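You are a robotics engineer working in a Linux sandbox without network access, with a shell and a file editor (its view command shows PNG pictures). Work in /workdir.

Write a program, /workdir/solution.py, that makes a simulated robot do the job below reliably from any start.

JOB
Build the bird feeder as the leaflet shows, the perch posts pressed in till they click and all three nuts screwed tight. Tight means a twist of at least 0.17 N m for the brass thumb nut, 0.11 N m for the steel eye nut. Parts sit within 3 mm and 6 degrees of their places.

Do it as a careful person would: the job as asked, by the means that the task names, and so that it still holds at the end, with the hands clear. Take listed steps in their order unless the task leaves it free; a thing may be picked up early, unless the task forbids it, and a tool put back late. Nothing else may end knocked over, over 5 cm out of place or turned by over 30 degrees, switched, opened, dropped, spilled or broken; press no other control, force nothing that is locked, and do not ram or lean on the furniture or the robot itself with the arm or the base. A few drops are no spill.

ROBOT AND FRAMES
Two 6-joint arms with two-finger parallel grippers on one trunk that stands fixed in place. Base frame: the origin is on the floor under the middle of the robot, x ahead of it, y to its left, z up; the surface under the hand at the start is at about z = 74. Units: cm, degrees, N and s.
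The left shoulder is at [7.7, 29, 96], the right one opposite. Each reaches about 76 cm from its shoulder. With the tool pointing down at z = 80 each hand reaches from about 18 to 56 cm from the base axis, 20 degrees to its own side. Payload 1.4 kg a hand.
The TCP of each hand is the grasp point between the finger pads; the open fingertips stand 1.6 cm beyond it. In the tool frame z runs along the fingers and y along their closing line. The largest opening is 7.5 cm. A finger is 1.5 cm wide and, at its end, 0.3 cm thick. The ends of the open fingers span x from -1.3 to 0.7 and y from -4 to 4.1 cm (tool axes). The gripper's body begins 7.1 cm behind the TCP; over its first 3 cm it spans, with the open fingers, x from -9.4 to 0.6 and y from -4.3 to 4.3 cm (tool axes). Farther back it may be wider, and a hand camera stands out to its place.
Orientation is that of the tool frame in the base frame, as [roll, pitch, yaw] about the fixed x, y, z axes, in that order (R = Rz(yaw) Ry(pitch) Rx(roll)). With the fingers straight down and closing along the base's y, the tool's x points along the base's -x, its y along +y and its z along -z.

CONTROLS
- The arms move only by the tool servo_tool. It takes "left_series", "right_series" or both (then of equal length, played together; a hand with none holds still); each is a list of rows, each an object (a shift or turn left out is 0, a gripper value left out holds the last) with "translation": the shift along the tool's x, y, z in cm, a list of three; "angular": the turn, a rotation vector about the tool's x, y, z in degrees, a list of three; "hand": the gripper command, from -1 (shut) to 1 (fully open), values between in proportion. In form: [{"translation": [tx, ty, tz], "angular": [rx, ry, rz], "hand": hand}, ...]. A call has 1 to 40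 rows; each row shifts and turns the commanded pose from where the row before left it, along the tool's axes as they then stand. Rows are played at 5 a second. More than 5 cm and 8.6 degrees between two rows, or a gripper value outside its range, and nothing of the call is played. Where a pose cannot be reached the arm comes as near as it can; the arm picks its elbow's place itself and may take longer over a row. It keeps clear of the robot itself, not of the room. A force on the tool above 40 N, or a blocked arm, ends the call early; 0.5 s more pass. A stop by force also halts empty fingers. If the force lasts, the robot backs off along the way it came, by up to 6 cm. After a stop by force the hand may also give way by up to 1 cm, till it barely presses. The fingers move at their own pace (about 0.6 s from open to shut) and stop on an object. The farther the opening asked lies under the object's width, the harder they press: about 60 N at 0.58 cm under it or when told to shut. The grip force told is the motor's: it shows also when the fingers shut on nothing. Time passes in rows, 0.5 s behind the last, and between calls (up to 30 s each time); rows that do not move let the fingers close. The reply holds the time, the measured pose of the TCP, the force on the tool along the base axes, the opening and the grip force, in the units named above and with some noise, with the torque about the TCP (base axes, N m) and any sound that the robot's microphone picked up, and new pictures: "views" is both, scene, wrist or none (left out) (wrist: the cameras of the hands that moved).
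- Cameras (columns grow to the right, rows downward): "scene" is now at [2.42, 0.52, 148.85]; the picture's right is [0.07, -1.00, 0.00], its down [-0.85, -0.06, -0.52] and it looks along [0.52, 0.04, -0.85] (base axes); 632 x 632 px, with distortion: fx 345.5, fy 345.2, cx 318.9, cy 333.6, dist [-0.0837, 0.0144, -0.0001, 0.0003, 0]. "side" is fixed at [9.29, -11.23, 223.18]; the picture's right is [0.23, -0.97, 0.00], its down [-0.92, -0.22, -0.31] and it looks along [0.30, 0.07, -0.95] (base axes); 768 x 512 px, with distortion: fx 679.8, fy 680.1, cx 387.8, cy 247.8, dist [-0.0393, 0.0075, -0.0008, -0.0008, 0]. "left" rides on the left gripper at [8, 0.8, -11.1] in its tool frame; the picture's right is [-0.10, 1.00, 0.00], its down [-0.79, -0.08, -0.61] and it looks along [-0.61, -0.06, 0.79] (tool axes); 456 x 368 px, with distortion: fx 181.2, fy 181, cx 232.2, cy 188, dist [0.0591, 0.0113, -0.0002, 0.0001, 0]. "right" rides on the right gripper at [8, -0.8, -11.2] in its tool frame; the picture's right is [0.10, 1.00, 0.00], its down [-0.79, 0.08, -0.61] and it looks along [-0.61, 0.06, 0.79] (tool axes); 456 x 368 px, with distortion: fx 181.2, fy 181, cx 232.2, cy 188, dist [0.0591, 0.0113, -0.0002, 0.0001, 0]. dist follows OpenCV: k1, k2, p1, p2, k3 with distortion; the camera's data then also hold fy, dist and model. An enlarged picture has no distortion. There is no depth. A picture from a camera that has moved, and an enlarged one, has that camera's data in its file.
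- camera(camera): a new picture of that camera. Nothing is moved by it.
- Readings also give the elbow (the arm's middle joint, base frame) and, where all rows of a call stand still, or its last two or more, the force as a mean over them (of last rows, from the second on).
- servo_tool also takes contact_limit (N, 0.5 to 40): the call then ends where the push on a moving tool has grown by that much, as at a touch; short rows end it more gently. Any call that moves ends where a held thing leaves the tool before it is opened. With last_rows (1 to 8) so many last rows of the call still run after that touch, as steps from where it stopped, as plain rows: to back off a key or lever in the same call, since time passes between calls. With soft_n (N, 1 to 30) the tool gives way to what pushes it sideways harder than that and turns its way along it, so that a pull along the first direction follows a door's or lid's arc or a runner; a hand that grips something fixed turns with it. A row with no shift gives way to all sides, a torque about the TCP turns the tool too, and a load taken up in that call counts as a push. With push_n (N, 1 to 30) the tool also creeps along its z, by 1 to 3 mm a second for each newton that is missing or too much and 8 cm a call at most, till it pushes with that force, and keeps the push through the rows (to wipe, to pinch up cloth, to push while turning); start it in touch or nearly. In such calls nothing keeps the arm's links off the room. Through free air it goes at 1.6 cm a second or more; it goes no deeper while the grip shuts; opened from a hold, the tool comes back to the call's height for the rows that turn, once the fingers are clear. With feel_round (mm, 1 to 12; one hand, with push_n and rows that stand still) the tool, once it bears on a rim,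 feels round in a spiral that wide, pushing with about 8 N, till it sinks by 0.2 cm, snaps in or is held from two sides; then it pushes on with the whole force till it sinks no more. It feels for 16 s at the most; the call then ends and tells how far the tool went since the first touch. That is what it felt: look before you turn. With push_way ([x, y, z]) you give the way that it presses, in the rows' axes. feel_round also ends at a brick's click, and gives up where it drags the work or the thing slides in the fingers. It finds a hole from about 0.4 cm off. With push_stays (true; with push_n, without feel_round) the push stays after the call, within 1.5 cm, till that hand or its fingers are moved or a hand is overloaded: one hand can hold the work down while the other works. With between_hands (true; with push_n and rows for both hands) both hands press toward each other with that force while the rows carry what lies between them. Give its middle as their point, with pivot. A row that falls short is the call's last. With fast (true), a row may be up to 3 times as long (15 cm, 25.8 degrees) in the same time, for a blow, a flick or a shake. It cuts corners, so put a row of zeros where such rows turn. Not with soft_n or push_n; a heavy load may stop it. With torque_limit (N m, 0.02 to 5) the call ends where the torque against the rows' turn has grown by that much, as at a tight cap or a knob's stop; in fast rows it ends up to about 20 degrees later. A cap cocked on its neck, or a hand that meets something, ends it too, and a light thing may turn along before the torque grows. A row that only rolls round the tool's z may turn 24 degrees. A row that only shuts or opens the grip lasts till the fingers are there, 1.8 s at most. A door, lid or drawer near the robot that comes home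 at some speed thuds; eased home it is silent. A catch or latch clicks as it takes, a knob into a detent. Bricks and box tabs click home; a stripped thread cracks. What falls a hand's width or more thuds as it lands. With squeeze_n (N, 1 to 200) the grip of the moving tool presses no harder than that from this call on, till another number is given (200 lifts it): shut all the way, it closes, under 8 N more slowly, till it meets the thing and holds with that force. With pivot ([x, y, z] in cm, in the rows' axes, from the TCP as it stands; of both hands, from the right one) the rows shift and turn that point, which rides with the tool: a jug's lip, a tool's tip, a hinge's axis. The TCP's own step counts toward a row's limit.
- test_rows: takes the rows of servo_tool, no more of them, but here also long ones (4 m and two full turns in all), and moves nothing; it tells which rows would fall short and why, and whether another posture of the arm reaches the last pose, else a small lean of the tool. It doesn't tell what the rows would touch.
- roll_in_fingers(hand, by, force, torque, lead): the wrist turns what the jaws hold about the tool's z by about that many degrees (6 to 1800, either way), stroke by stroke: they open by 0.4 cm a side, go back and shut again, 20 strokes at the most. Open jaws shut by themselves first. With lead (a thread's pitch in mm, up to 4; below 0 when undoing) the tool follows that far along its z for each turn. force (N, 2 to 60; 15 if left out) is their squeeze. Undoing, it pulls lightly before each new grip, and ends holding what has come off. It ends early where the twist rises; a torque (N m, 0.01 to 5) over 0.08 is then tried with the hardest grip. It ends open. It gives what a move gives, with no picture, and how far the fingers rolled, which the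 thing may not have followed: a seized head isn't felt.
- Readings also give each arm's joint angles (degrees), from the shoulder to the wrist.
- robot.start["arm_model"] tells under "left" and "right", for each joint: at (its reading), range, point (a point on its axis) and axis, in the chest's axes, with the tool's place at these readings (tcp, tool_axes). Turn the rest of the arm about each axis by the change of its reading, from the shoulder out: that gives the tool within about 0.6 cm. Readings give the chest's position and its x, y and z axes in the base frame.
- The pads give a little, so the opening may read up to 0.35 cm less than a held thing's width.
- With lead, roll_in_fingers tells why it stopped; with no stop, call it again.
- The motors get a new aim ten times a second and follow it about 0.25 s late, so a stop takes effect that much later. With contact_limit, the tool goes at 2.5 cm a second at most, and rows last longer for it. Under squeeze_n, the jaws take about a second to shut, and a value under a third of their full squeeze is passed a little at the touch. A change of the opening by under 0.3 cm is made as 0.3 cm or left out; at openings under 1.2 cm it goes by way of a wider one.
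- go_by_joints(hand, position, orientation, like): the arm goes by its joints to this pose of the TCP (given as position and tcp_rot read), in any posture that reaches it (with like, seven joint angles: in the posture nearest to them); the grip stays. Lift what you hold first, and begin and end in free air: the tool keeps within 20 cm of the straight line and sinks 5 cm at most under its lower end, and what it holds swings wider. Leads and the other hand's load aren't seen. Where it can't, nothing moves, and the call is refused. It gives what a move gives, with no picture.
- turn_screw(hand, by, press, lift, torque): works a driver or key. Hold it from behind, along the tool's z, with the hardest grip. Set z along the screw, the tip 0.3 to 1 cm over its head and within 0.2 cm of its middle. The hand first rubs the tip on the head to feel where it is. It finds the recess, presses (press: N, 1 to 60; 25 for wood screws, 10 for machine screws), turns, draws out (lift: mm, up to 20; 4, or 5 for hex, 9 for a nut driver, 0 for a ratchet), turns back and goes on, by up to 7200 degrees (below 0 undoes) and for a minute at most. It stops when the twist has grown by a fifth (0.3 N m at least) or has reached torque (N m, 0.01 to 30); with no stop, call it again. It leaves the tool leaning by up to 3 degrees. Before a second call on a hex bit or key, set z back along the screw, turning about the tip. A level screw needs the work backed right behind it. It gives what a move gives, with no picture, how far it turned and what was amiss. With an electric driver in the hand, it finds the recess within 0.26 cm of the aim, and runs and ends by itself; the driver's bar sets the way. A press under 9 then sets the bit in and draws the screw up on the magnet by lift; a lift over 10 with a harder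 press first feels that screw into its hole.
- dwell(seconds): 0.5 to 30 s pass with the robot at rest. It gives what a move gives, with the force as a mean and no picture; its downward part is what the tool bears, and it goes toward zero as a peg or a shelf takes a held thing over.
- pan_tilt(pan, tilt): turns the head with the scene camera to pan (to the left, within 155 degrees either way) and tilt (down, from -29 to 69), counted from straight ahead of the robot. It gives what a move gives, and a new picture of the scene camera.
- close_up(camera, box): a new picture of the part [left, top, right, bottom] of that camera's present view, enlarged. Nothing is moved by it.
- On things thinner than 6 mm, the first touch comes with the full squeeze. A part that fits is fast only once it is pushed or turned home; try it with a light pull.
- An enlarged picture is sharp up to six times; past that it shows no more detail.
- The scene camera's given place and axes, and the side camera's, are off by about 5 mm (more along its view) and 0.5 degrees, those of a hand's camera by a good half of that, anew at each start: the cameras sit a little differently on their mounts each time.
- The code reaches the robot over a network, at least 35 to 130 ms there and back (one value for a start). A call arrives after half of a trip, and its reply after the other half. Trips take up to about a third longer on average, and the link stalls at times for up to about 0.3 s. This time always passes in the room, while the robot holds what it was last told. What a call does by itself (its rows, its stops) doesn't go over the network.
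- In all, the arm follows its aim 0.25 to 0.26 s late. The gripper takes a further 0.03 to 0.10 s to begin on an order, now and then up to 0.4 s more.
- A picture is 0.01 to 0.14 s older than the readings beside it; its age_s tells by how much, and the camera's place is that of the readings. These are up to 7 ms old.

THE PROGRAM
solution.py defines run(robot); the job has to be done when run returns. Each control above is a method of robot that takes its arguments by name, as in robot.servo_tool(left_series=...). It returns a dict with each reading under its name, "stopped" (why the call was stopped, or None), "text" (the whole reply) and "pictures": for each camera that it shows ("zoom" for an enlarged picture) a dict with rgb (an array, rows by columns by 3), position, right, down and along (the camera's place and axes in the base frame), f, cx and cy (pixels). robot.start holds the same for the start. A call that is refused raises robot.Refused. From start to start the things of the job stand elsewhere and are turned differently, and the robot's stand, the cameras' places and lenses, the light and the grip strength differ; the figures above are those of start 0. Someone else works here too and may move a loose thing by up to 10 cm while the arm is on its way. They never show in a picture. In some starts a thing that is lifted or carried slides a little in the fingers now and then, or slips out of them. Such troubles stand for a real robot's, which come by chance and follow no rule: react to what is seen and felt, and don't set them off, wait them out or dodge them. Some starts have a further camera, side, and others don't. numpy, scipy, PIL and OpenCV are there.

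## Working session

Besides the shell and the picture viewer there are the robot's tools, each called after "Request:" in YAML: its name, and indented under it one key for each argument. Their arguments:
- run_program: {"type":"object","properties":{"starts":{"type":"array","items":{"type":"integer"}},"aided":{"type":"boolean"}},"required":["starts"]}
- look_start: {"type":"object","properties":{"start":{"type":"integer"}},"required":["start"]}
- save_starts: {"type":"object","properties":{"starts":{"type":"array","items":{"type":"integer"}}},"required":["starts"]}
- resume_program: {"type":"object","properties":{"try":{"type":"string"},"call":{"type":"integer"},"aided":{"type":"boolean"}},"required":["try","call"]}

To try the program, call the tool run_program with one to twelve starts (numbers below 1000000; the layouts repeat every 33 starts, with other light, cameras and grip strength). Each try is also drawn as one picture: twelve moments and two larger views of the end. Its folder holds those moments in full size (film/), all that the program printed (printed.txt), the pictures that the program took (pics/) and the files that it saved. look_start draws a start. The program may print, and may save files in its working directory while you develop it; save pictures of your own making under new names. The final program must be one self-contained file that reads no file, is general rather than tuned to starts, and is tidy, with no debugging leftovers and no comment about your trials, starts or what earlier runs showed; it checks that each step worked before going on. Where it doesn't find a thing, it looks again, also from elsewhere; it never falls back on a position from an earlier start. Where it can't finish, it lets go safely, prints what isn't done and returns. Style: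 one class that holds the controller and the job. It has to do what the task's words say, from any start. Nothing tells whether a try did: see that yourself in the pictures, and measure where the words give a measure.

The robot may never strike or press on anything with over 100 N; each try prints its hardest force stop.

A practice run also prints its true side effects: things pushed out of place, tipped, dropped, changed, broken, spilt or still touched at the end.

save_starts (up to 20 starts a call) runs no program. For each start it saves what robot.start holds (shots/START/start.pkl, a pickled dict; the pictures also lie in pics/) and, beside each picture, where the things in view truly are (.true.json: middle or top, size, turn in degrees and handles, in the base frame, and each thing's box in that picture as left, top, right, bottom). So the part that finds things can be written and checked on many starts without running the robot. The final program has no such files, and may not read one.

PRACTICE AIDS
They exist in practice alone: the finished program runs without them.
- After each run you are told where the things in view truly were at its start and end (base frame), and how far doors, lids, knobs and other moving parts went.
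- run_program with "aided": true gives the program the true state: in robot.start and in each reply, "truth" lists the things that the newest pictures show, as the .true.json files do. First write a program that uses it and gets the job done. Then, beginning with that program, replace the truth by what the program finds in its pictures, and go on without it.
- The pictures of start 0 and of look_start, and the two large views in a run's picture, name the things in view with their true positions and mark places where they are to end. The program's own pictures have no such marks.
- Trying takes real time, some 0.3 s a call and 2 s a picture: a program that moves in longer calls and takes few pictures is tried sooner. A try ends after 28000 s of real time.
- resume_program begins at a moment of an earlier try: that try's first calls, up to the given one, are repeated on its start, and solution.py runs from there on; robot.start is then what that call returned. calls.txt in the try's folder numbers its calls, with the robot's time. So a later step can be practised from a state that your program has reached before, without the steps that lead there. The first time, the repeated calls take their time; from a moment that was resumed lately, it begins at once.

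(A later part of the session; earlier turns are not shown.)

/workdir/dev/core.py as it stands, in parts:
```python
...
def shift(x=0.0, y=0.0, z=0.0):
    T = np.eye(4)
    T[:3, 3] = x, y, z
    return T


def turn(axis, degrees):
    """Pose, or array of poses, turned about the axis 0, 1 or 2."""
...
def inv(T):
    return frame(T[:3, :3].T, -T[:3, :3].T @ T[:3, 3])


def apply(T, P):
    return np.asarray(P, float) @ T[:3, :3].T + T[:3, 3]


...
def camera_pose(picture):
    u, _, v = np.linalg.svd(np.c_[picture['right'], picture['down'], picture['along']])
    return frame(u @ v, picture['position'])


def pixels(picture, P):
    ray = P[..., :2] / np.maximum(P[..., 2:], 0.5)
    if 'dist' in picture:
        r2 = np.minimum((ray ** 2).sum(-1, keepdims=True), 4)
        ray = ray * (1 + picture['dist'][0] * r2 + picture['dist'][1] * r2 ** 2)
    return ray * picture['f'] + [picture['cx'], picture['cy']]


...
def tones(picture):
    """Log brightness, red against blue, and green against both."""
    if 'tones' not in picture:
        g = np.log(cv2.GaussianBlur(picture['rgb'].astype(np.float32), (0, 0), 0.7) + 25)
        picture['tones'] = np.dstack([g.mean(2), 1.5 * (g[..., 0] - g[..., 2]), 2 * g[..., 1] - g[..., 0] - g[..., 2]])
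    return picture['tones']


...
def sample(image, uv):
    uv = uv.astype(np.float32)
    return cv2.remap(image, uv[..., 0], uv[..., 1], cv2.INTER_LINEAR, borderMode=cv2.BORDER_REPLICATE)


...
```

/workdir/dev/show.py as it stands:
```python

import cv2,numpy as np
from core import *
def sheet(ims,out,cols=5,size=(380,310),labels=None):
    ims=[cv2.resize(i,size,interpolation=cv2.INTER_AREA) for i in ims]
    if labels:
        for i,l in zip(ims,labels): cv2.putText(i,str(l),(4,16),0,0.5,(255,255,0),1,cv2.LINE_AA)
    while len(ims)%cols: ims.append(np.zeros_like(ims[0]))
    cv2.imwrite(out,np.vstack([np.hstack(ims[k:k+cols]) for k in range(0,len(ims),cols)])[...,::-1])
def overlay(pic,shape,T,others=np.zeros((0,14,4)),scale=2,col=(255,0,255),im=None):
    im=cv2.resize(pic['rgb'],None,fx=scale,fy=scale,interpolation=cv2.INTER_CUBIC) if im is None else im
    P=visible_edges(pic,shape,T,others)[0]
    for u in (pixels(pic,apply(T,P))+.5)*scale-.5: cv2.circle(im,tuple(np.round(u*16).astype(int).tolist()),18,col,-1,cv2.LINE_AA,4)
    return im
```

View /workdir/tmp/a.png

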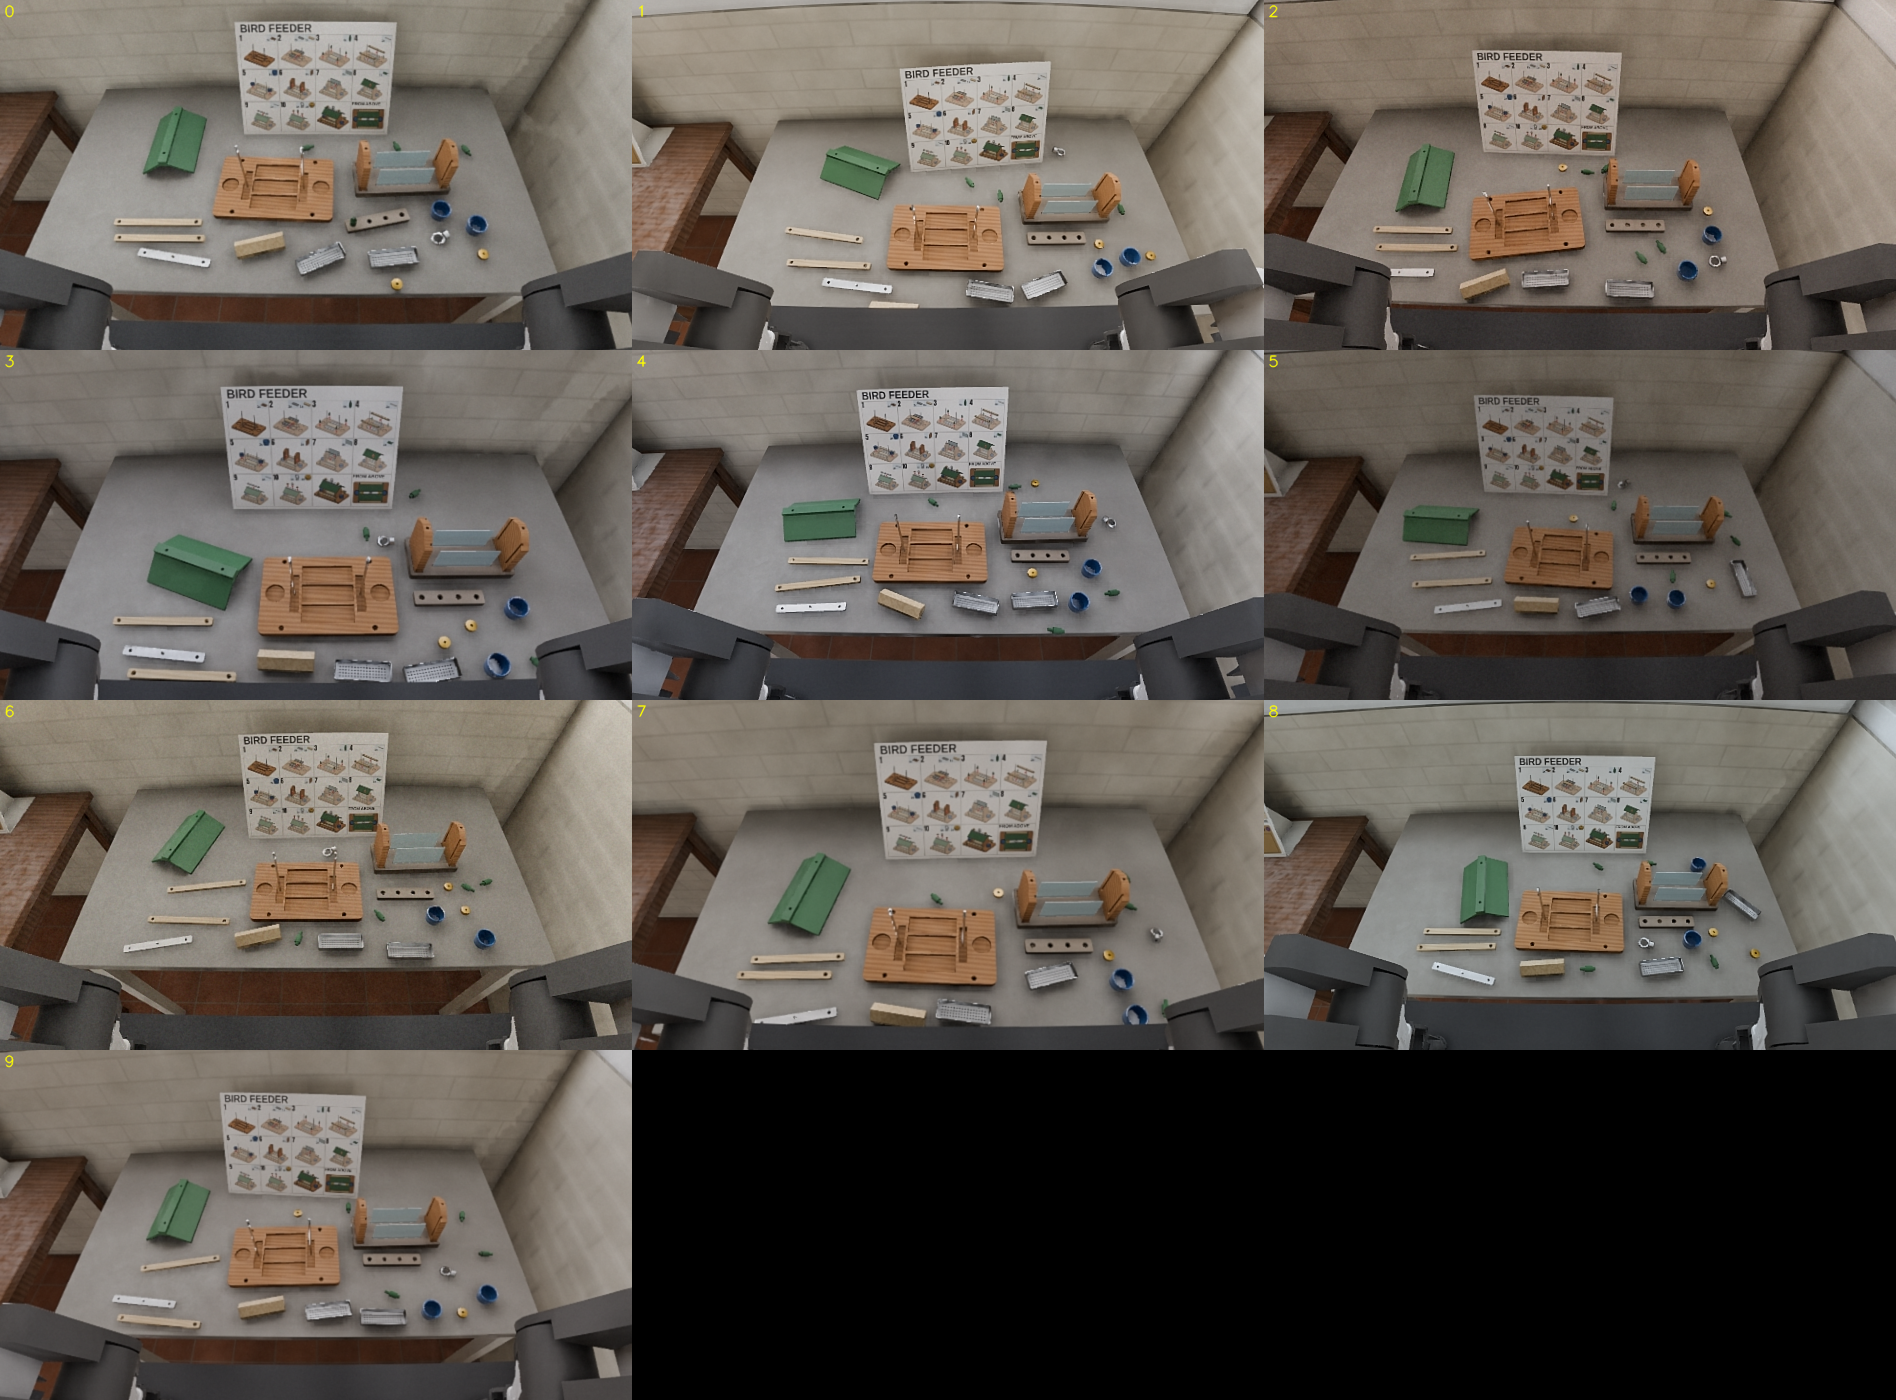

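```bash
cd /workdir && python3 - <<'EOF'
import pickle,sys,json
sys.path.insert(0,'dev')
from show import *
from scipy.optimize import least_squares
def ray(p,uv):
    x=(np.array(uv,float)-[p['cx'],p['cy']])/p['f']; y=x.copy()
    if 'dist' in p:
        for _ in range(8): r2=y@y; y=x/(1+p['dist'][0]*r2+p['dist'][1]*r2**2)
    return camera_pose(p)[:3,:3]@[*y,1]
def at(p,uv,z=74):
    d=ray(p,uv); return np.array(p['position'])+d*(z-p['position'][2])/d[2]
C={0:[(244,134),(387,135),(396,22),(236,22)],1:[(906,171),(1042,163),(1050,62),(900,68)],3:[(233,508),(392,509),(402,387),(221,387)],8:[(1523,852),(1646,853),(1655,756),(1515,756)]}
TB={0:[(106,89),(485,90),(550,292)],1:[(780,120),(1133,120),(1200,250)],3:[(118,454),(528,454),(595,590)],8:[(1410,812),(1729,812),(1790,950),(1500,997)],6:[(139,788),(477,788),(560,967)]}
for s in TB:
    p=pickle.load(open(f'runs/005_start{s}/log.pkl','rb'))[0]['pic']; off=np.array([(s%3)*632,(s//3)*350-130])
    print(s,'table',[at(p,np.array(u)-off)[:2].round(1).tolist() for u in TB[s]])
    if s not in C: continue
    uv=np.array(C[s])-off
    def res(v):
        T=inv(camera_pose(p))@shift(v[0],v[1],74)@turn(2,v[2])@turn(1,v[5]); return (pixels(p,apply(T,[[0,v[3],0],[0,-v[3],0],[0,-v[3],v[4]],[0,v[3],v[4]]]))-uv).ravel()
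    r=least_squares(res,[70,0,0,20,30,20]); print(r.x.round(1),r.cost)
T=json.load(open('tmp/truth20.json'))
st={}
for s in range(10):
    L=pickle.load(open(f'runs/005_start{s}/log.pkl','rb')); p=L[0]['pic']; t=tones(p); V=inv(camera_pose(p))
    G=np.array([[x,y,74] for x in range(25,70,2) for y in range(-50,50,2)]); ref=np.median(sample(t,pixels(p,apply(V,G))[None])[0],0); print(s,ref.round(2),end=';')
    for o in T[str(s)]:
        c=np.array(o['centre']); 
        if 'floor' in o['name']: c[2]=75
        st.setdefault(o['name'],[]).append(sample(t,pixels(p,apply(V,c[None]))[None])[0,0]-ref)
for n,v in st.items(): print(n,np.percentile(v,[15,50,85],axis=0).T.round(2).tolist())
EOF
```

```text
0 table [[95.5, 72.6], [94.3, -55.4], [25.6, -52.9]]
[73.5  1.  -0.5 21.1 30.3 33.3] 0.15305915659250677
1 table [[85.3, 62.7], [85.2, -67.4], [33.5, -70.2]]
[62.7 -8.1  3.6 21.6 30.1 35.2] 3.7742882990107693
3 table [[85.8, 62.5], [85.9, -65.2], [38.8, -67.2]]
[63.6  1.8 -0.2 21.4 30.3 32.2] 0.15686424107542574
8 table [[92.0, 68.6], [91.5, -57.3], [33.4, -59.6], [21.0, 21.3]]
[69.9 -0.5 -0.3 21.1 30.3 31. ] 0.1193029498769649
6 table [[100.4, 67.4], [100.0, -58.9], [30.0, -62.1]]
0 [5.03 0.08 0.01];1 [5.1  0.13 0.01];2 [ 4.95  0.23 -0.  ];3 [ 4.96  0.02 -0.02];4 [ 4.99  0.   -0.02];5 [ 4.72  0.14 -0.  ];6 [4.98 0.17 0.02];7 [4.95 0.12 0.01];8 [4.95 0.02 0.03];9 [ 4.98  0.13 -0.01];feeder floor [[-0.1, -0.07, -0.04], [0.7, 0.79, 0.82], [0.01, 0.01, 0.02]]
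seed wedge [[-0.13, -0.03, 0.0], [0.36, 0.39, 0.48], [0.05, 0.07, 0.09]]
steel seed pan [[0.14, 0.21, 0.24], [-0.13, -0.12, -0.1], [-0.02, -0.02, -0.01]]
blue water cup [[-0.86, -0.66, -0.21], [-1.11, -0.84, -0.52], [-0.05, -0.01, 0.03]]
perch rail [[-0.02, 0.24, 0.29], [0.14, 0.19, 0.28], [0.02, 0.03, 0.04]]
hopper end [[-0.32, -0.24, -0.13], [0.8, 0.92, 0.98], [0.01, 0.03, 0.06]]
clear hopper pane [[-0.05, -0.02, 0.01], [-0.21, -0.2, -0.19], [0.06, 0.07, 0.08]]
green feeder roof [[-0.51, -0.33, -0.13], [-0.18, -0.15, -0.13], [0.41, 0.49, 0.56]]
hanger bar [[0.32, 0.42, 0.45], [-0.14, -0.11, -0.09], [-0.01, -0.01, -0.0]]
green perch post [[-0.64, -0.45, -0.22], [-0.12, -0.08, -0.03], [0.09, 0.36, 0.52]]
```

```bash
cd /workdir && ls && wc -l src/*.py dev/*.py tools/*.py
```

```text
dev
pics
runs
shots
solution.py
src
start0
tmp
tools
   163 src/00_head.py
   213 src/10_shapes.py
    93 src/15_gripper.py
   159 src/20_fit.py
   269 src/30_class.py
    66 src/40_plan.py
    28 dev/aid.py
    42 dev/bot.py
   963 dev/core.py
    30 dev/dims.py
    65 dev/kin.py
    21 dev/models0.py
    14 dev/show.py
   151 dev/vis.py
     3 tools/build.py
    13 tools/m2.py
    10 tools/mont.py
    15 tools/stat.py
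  2318 total
```

```bash
cd /workdir && cat src/00_head.py src/10_shapes.py
```

```text
"""Builds the bird feeder of the leaflet with two arms.

Every part has an edge model that is fitted to enlarged pictures.  One Kalman filter joins these
fits: it holds the poses of the parts and cameras and the errors of both arms' readings.  A planner
picks hand, grip and path for each part, and each step is checked by sight and touch.
Lengths are in cm, forces in N; angles are in degrees, but radians inside six-vectors.
"""
import itertools

import cv2
import numpy as np
from scipy.spatial import ConvexHull
from scipy.spatial.transform import Rotation

TABLE = 74.0
SIDE = {'left': 1, 'right': -1}
JOINT_LOW = np.array([-148.0, -88, 2, -88, 2, -118])
JOINT_HIGH = np.array([173.0, 118, 175, 88, 178, 118])
UP = np.array([0.0, 0, 1])
DEG = np.pi / 180


# ---------------------------------------------------------------- poses

def unit(v):
    v = np.asarray(v, float)
    return v / (np.linalg.norm(v, axis=-1, keepdims=True) + 1e-12)


def shift(x=0.0, y=0.0, z=0.0):
    T = np.eye(4)
    T[:3, 3] = x, y, z
    return T


def turn(axis, degrees):
    """Pose, or array of poses, turned about the axis 0, 1 or 2."""
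    a = np.asarray(degrees, float) * DEG
    T = np.zeros(a.shape + (4, 4))
    i, j = (axis + 1) % 3, (axis + 2) % 3
    T[..., axis, axis] = T[..., 3, 3] = 1
    T[..., i, i] = T[..., j, j] = np.cos(a)
    T[..., j, i] = np.sin(a)
    T[..., i, j] = -np.sin(a)
    return T


def frame(R, p):
    T = np.eye(4)
    T[:3, :3], T[:3, 3] = R, p
    return T


def inv(T):
    return frame(T[:3, :3].T, -T[:3, :3].T @ T[:3, 3])


def apply(T, P):
    return np.asarray(P, float) @ T[:3, :3].T + T[:3, 3]


def step(d):
    """The pose that a six-vector (shift, rotation vector) stands for."""
    return frame(cv2.Rodrigues(np.array(d[3:], float))[0], d[:3])


def delta(A, B):
    """The six-vector from pose A to pose B, in A's axes."""
    D = inv(A) @ B
    return np.r_[D[:3, 3], Rotation.from_matrix(D[:3, :3]).as_rotvec()]


def apart(A, B):
    """Distance and angle between two poses."""
    d = delta(A, B)
    return np.linalg.norm(d[:3]), np.linalg.norm(d[3:]) / DEG


def adjoint(T):
    R = T[:3, :3]
    return np.block([[R, np.cross(T[:3, 3], R.T).T], [np.zeros((3, 3)), R]])


def spread(place, angle):
    """Covariance of a six-vector from its standard deviations (one or three each)."""
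    return np.diag(np.r_[np.ones(3) * place, np.ones(3) * angle * DEG] ** 2)


def heading(v):
    return np.arctan2(v[1], v[0]) / DEG


def tilt(T):
    return np.arccos(np.clip(T[2, 2], -1, 1)) / DEG


def straight(A, B, length=4.0, angle=7.0):
    """Poses on the straight way from A (left out) to B."""
    far, turned = apart(A, B)
    n = max(1, int(np.ceil(max(far / length, turned / angle))))
    d = delta(A, B)
    return [A @ step(d * k / n) for k in range(1, n + 1)]


# ---------------------------------------------------------------- the arm

def links(hand, q):
    """Frames of an arm's six links and of its tool, for one set of joint angles or many."""
    q, s = np.asarray(q, float), SIDE[hand]
    F = [shift(6, 30 * s, 96) @ turn(2, -s * q[..., 0])]
    F.append(F[-1] @ shift(2, 0, 0) @ turn(1, q[..., 1]))
    F.append(F[-1] @ shift(0, 0, 26.4) @ turn(1, q[..., 2]))
    F.append(F[-1] @ shift(-6, 0, 24.5) @ turn(1, q[..., 3]))
    F.append(F[-1] @ shift(0, 0, 7.4) @ turn(0, s * (90 - q[..., 4])))
    F.append(F[-1] @ turn(2, -s * q[..., 5]))
    F.append(F[-1] @ shift(4.39, 0, 16.63))
    return F


def joint_angles(hand, T):
    """Joint angles for one tool pose or many; nan beyond the arm's length."""
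    s = SIDE[hand]
    wrist = (T @ [-4.39, 0, -16.63, 1])[..., :3] - [6, 30 * s, 96]
    swing = np.arctan2(wrist[..., 1], wrist[..., 0])
    local = turn(2, -swing / DEG) @ T
    pitch = (np.arctan2(local[..., 0, 2], local[..., 2, 2]) + 1) % (2 * np.pi) - 1
    side = np.arcsin(np.clip(-local[..., 1, 2], -1, 1))
    out = np.hypot(wrist[..., 0], wrist[..., 1]) - 2 - 7.4 * np.sin(pitch)
    high = wrist[..., 2] - 7.4 * np.cos(pitch)
    upper, fore = 26.4, np.hypot(24.5, 6)
    cosine = (out ** 2 + high ** 2 - upper ** 2 - fore ** 2) / (2 * upper * fore)
    bend = np.arccos(np.where(np.abs(cosine) <= 1, cosine, np.nan))
    shoulder = np.arctan2(out, high) - np.arctan2(fore * np.sin(bend), upper + fore * np.cos(bend))
    elbow = bend + np.arctan2(6, 24.5)
    rest = turn(0, -side / DEG) @ turn(1, -pitch / DEG) @ local
    roll = np.arctan2(rest[..., 1, 0], rest[..., 0, 0])
    return np.stack([-s * swing, shoulder, elbow, pitch - shoulder - elbow,
                     np.pi / 2 - s * side, -s * roll], -1) / DEG


def joint_room(q):
    """Degrees left to the nearest joint stop or to the stretched elbow; negative beyond them."""
    low = np.maximum(JOINT_LOW, [-148, -88, 22, -88, 15, -118])
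    high = np.minimum(JOINT_HIGH, [173, 118, 165, 88, 165, 118])
    return np.nan_to_num(np.minimum(q - low, high - q).min(-1), nan=-99)


def joint_twists(hand, F):
    """What one degree of each joint does, as columns of six-vectors in the base frame."""
    s = SIDE[hand]
    axes = [-s * F[0][:3, 2], F[1][:3, 1], F[2][:3, 1], F[3][:3, 1], -s * F[4][:3, 0], -s * F[5][:3, 2]]
    return np.array([np.r_[np.cross(f[:3, 3], a), a] for f, a in zip(F, axes)]).T * DEG


def joint_loads(hand, F):
    """Torque of the arm's own weight on each joint, N m."""
    twists, load = joint_twists(hand, F) / DEG, np.zeros(6)
    for link, middle, mass in ((1, (0, 0, 13), 1.3), (2, (-4, 0, 12), 0.9), (3, (0, 0, 5), 0.45),
                               (4, (0, 0, 2), 0.4), (5, (0, 0, 6), 0.7)):
        weight = -0.0981 * mass * UP
        load[:link + 1] += (np.r_[weight, np.cross(apply(F[link], middle), weight)] @ twists)[:link + 1]
    return load


# ---------------------------------------------------------------- shapes
# A shape has edges, which pictures are fitted to, and convex solids, which hide and block things.
# An edge sample is: point, tangent, the normals of its two faces, and a radius if it is instead
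# the axis of a round body, whose outline then lies that far to one side.

def circle(radius, centre=(0, 0), corners=24):
    a = np.arange(corners) * 2 * np.pi / corners
    return np.c_[np.cos(a), np.sin(a)] * radius + centre


def rectangle(a, b, radius=0.0, centre=(0, 0)):
    corners = []
    for k, (sx, sy) in enumerate(((1, 1), (-1, 1), (-1, -1), (1, -1))):
        for t in (90 * k + np.linspace(0, 90, 4 if radius else 1)) * DEG:
            corners.append([sx * (a - radius) + radius * np.cos(t), sy * (b - radius) + radius * np.sin(t)])
    return np.array(corners) + centre


def extrude(outline, low, high):
    return np.array([[*p, z] for p in outline for z in (low, high)], float)


def box(x, y, z):
    return np.array(list(itertools.product(x, y, z)), float)


def hull(points, count=14):
    """The main planes round some points, as rows (outward normal, offset)."""
    H = ConvexHull(points)
    a, b, c = points[H.simplices.T]
    planes = []
    for e in H.equations[np.argsort(-np.linalg.norm(np.cross(b - a, c - a), axis=1))]:
        if not any(e[:3] @ p[:3] > 0.97 for p in planes):
            planes.append(np.r_[e[:3], -(points @ e[:3]).max()])
    return np.array((planes + [planes[0]] * count)[:count])


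def moved_solids(T, solids, grow=0.0):
    normals = solids[..., :3] @ T[:3, :3].T
    return np.concatenate([normals, (solids[..., 3] - normals @ T[:3, 3] - grow)[..., None]], -1)


def line(a, b, face1, face2, gap, radius=0.0):
    a, b = np.asarray(a, float), np.asarray(b, float)
    n = max(1, int(round(np.linalg.norm(b - a) / gap)))
    return [np.r_[a + (b - a) * t, unit(b - a), unit(face1), unit(face2), radius] for t in (np.arange(n) + 0.5) / n]


def rim(outline, z, gap, up=1, hole=False):
    """The edge round a top face (a bottom face with up = -1) or round a hole in it."""
    return [e for a, b in zip(outline, np.roll(outline, -1, 0))
            for e in line([*a, z], [*b, z], up * UP, np.array([b[1] - a[1], a[0] - b[0], 0]) * (-1 if hole else 1), gap)]


def prism(outline, low, high, gap, bottom=True):
    outline = np.asarray(outline, float)
    sides = np.roll(outline, -1, 0) - outline
    faces = unit(np.c_[sides[:, 1], -sides[:, 0], np.zeros(len(sides))])
    edges = rim(outline, high, gap) + (rim(outline, low, gap, -1) if bottom else [])
    for k, p in enumerate(outline):
        if faces[k] @ faces[k - 1] < 0.85:
            edges += line([*p, low], [*p, high], faces[k - 1], faces[k], gap)
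    return edges


def tube(a, b, radius, gap):
    return line(a, b, np.zeros(3), np.zeros(3), gap, radius) + line(a, b, np.zeros(3), np.zeros(3), gap, -radius)


def moved_edges(T, edges):
    E = np.array(edges)
    return list(np.c_[apply(T, E[:, :3]), (E[:, 3:12].reshape(-1, 3) @ T[:3, :3].T).reshape(-1, 9), E[:, 12]])


def make_shape(edges, solids, colour=None, shrink=0.06):
    """Solids are given by their corners; they hide their own edges only from `shrink` inside on."""
    solids = [np.asarray(s, float) for s in solids]
    edges = np.array(edges)
    corners = np.vstack(solids)
    return dict(edges=edges, solids=np.array([hull(s) for s in solids]), corners=corners, colour=colour,
                shrink=shrink, middle=(corners.min(0) + corners.max(0)) / 2, size=np.ptp(corners, axis=0),
                bounds=np.array([box(*zip(s.min(0), s.max(0))) for s in solids]))


ALONG_X = frame([[0, 0, 1], [1, 0, 0], [0, 1, 0]], np.zeros(3))   # turns a y-z profile into a bar along x


def floor_shape(top=1.7, rod=7.4, rod_top=16.9):
    z = top - 0.07
    edges = prism(rectangle(15, 9.5, 1.2), 0, top, 0.5) + rim(rectangle(5.81, 2.08), z, 0.5, hole=True)
    solids = [extrude(rectangle(15, 9.5, 1.2), 0, top)]
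    for s in (1, -1):
        for hole in (rectangle(5.81, 2.12, 0, (0, 4.9 * s)), rectangle(0.98, 4.57, 0, (rod * s, 0)),
                     circle(2.18, (11.8 * s, 0)), circle(0.52, (10 * s, 8.2), 12), circle(0.52, (10 * s, -8.2), 12)):
            edges += rim(hole, z, 0.5, hole=True)
        edges += tube((rod * s, 0, rod_top - 1.8), (rod * s, 0, rod_top - 0.2), 0.3, 0.2)
        solids.append(extrude(circle(0.34, (rod * s, 0), 8), top, rod_top))
    return make_shape(edges, solids, 'wood', 0.15)


def pan_shape(a=5.7, b=1.98, high=1.8, corner=0.42):
    walls = [box((-a, a), (s * b, s * (b - 0.1)), (0, high)) for s in (1, -1)]
    walls += [box((s * a, s * (a - 0.1)), (-b, b), (0, high)) for s in (1, -1)]
    return make_shape(prism(rectangle(a, b, corner), 0, high, 0.3),
                      walls + [box((-a, a), (-b, b), (0, 0.12))], 'steel', 0.03)


def wedge_shape(a=5.7, b=1.97, side=1.74, high=3.6):
    profile = [(-b, 0), (b, 0), (b, side), (0, high), (-b, side)]
    return make_shape(moved_edges(ALONG_X, prism(profile, -a, a, 0.3)),
                      [apply(ALONG_X, extrude(profile, -a, a))], 'pale')


def lathe(profile, gap, corners):
    """Edges of a round body from its profile (radius, z), which runs upward with the body on its left."""
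    profile, edges = np.array(profile, float), []
    sides = unit(np.diff(profile, axis=0))
    faces = sides[:, ::-1] * [1, -1]
    for (r, low), (R, high) in zip(profile[:-1], profile[1:]):
        if r == R:
            edges += tube((0, 0, low), (0, 0, high), r, gap)
    for (r, z), before, after in zip(profile[1:-1], faces[:-1], faces[1:]):
        if before[0] * after[1] - before[1] * after[0] > 0.6:
            edges += [np.r_[r * c, z, -c[1], c[0], 0, before[0] * c, before[1], after[0] * c, after[1], 0]
                      for c in circle(1, corners=corners)]
    return edges


def drums(*pieces):
    return [extrude(circle(r, corners=12), low, high) for r, low, high in pieces]


def post_shape(foot=0.495, body=0.797, pin=0.395, low=0.76, high=2.77, top=4.05, bevel=0.06):
    profile = [(0, 0), (foot - bevel, 0), (foot, bevel), (foot, low), (body, low), (body, high), (pin, high),
               (pin, top - bevel), (pin - bevel, top), (0, top)]
    return make_shape(lathe(profile, 0.12, 20), drums((foot, 0, low), (body, low, high), (pin, high, top)), 'green')


def cup_shape(foot=2.06, outer=2.41, inner=2.1, low=1.0, ledge=1.7, high=3.0):
    edges = lathe([(0, 0), (foot, 0), (foot, low), (outer, ledge), (outer, high), (0, high)], 0.15, 48)
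    return make_shape(edges + rim(circle(inner, corners=36), high, 1, hole=True),
                      drums((foot, 0, ledge), (outer, ledge, high)), 'blue', 0.1)


def thumb_shape(hub=0.9, outer=1.23, low=0.48, high=1.38, hole=0.33):
    edges = lathe([(0, 0), (hub, 0), (hub, low), (outer, low), (outer, high), (0, high)], 0.15, 36)
    return make_shape(edges + rim(circle(hole, corners=16), high, 1, hole=True),
                      drums((hub, 0, low), (outer, low, high)), 'brass')


def eye_shape(collar=1.0, high=1.11, centre=2.69, ring=1.28, wire=0.33, hole=0.33):
    points = np.insert(circle(ring, (0, centre)), 1, 0, 1)
    edges = lathe([(0, 0), (collar, 0), (collar, high), (0, high)], 0.15, 28) + rim(circle(hole, corners=10), 0, 1, -1, True)
    for a, b in zip(points, np.roll(points, -1, 0)):
        edges += tube(a, b, wire, 1)
    ball = wire * np.vstack([np.eye(3), -np.eye(3), unit(box((-1, 1), (-1, 1), (-1, 1)))])
    solids = [np.vstack([points[k] + ball, points[(k + 3) % 24] + ball]) for k in range(0, 24, 3)]
    return make_shape(edges, solids + drums((collar, 0, high)), 'steel', 0.1)


def strip_shape(a, b, high, corner, holes, radius, colour, stud=None, sunk=0.07):
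    """A flat bar with holes along it and perhaps a stud (radius, top) in its middle."""
    edges, solids = prism(rectangle(a, b, corner), 0, high, 0.3), [extrude(rectangle(a, b, corner), 0, high)]
    for x in holes:
        edges += rim(circle(radius, (x, 0), 16), high - sunk, 0.2, hole=True)
    if stud:
        edges += tube((0, 0, high), (0, 0, stud[1]), stud[0], 0.2)
        solids.append(extrude(circle(stud[0], corners=8), high, stud[1]))
    return make_shape(edges, solids, colour, 0.1)


def rail_shape(a=11.3, b=0.9, high=0.97, corner=0.4, hole=10.0, radius=0.45):
    return strip_shape(a, b, high, corner, (hole, -hole), radius, 'pale')


def bar_shape(a=9.0, b=0.99, high=0.79, corner=0.4, hole=7.4, radius=0.365, stud=0.29, top=1.6):
    return strip_shape(a, b, high, corner, (hole, -hole), radius, 'steel', (stud, top))


def holder_shape(a=8.0, b=1.7, high=1.38, corner=0.4, pitch=4.2, radius=0.585):
    return strip_shape(a, b, high, corner, pitch * np.array([-1.5, -0.5, 0.5, 1.5]), radius, 'drab')


def end_shape(a=0.895, b=4.47, eave=10.42, high=12.5, ridge=1.18, groove=3.39, wide=0.21, stop=3.0, bore=0.355):
    """Its two grooves face +x."""
    profile = [(-b, 0), (b, 0), (b, eave), (ridge, high), (-ridge, high), (-b, eave)]
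    edges = moved_edges(ALONG_X, prism(profile, -a, a, 0.4)) + rim(circle(bore, corners=12), high - 0.05, 0.2, hole=True)
    for y, s in itertools.product((groove, -groove), (1, -1)):
        edges += line((a, y + s * wide, stop), (a, y + s * wide, eave + 0.6), (1, 0, 0), (0, -s, 0), 0.4)
    return make_shape(edges, [apply(ALONG_X, extrude(profile, -a, a))], 'wood', 0.1)


def pane_shape(a=6.9, b=0.15, high=7.6):
    return make_shape(prism(rectangle(a, b), 0, high, 0.3), [box((-a, a), (-b, b), (0, high))], 'glass', 0.04)


def roof_shape(a=10.5, b=7.2, ridge=1.2, top=5.5, under=3.7, thick=0.79, hole=7.4, radius=0.36):
    beam = [(-ridge, under), (ridge, under), (ridge, top), (-ridge, top)]
    slope = np.array([(ridge, under), (b, 0), (b, thick), (ridge, under + thick)])
    edges, solids = prism(beam, -a, a, 0.4), [extrude(beam, -a, a)]
    for profile in (slope, slope[::-1] * [-1, 1]):
        edges += prism(profile, -a, a, 0.5)
        solids.append(extrude(profile, -a, a))
    edges = moved_edges(ALONG_X, edges)
    for x in (hole, -hole):
        edges += rim(circle(radius, (x, 0), 16), top - 0.05, 0.2, hole=True)
    return make_shape(edges, [apply(ALONG_X, s) for s in solids], 'green', 0.08)


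def rack_shape(a=12.46, b=5.41, high=1.98, corner=0.58):
    return make_shape(prism(rectangle(a, b, corner), 0, high, 0.4), [extrude(rectangle(a, b, corner), 0, high)], 'drab')
```

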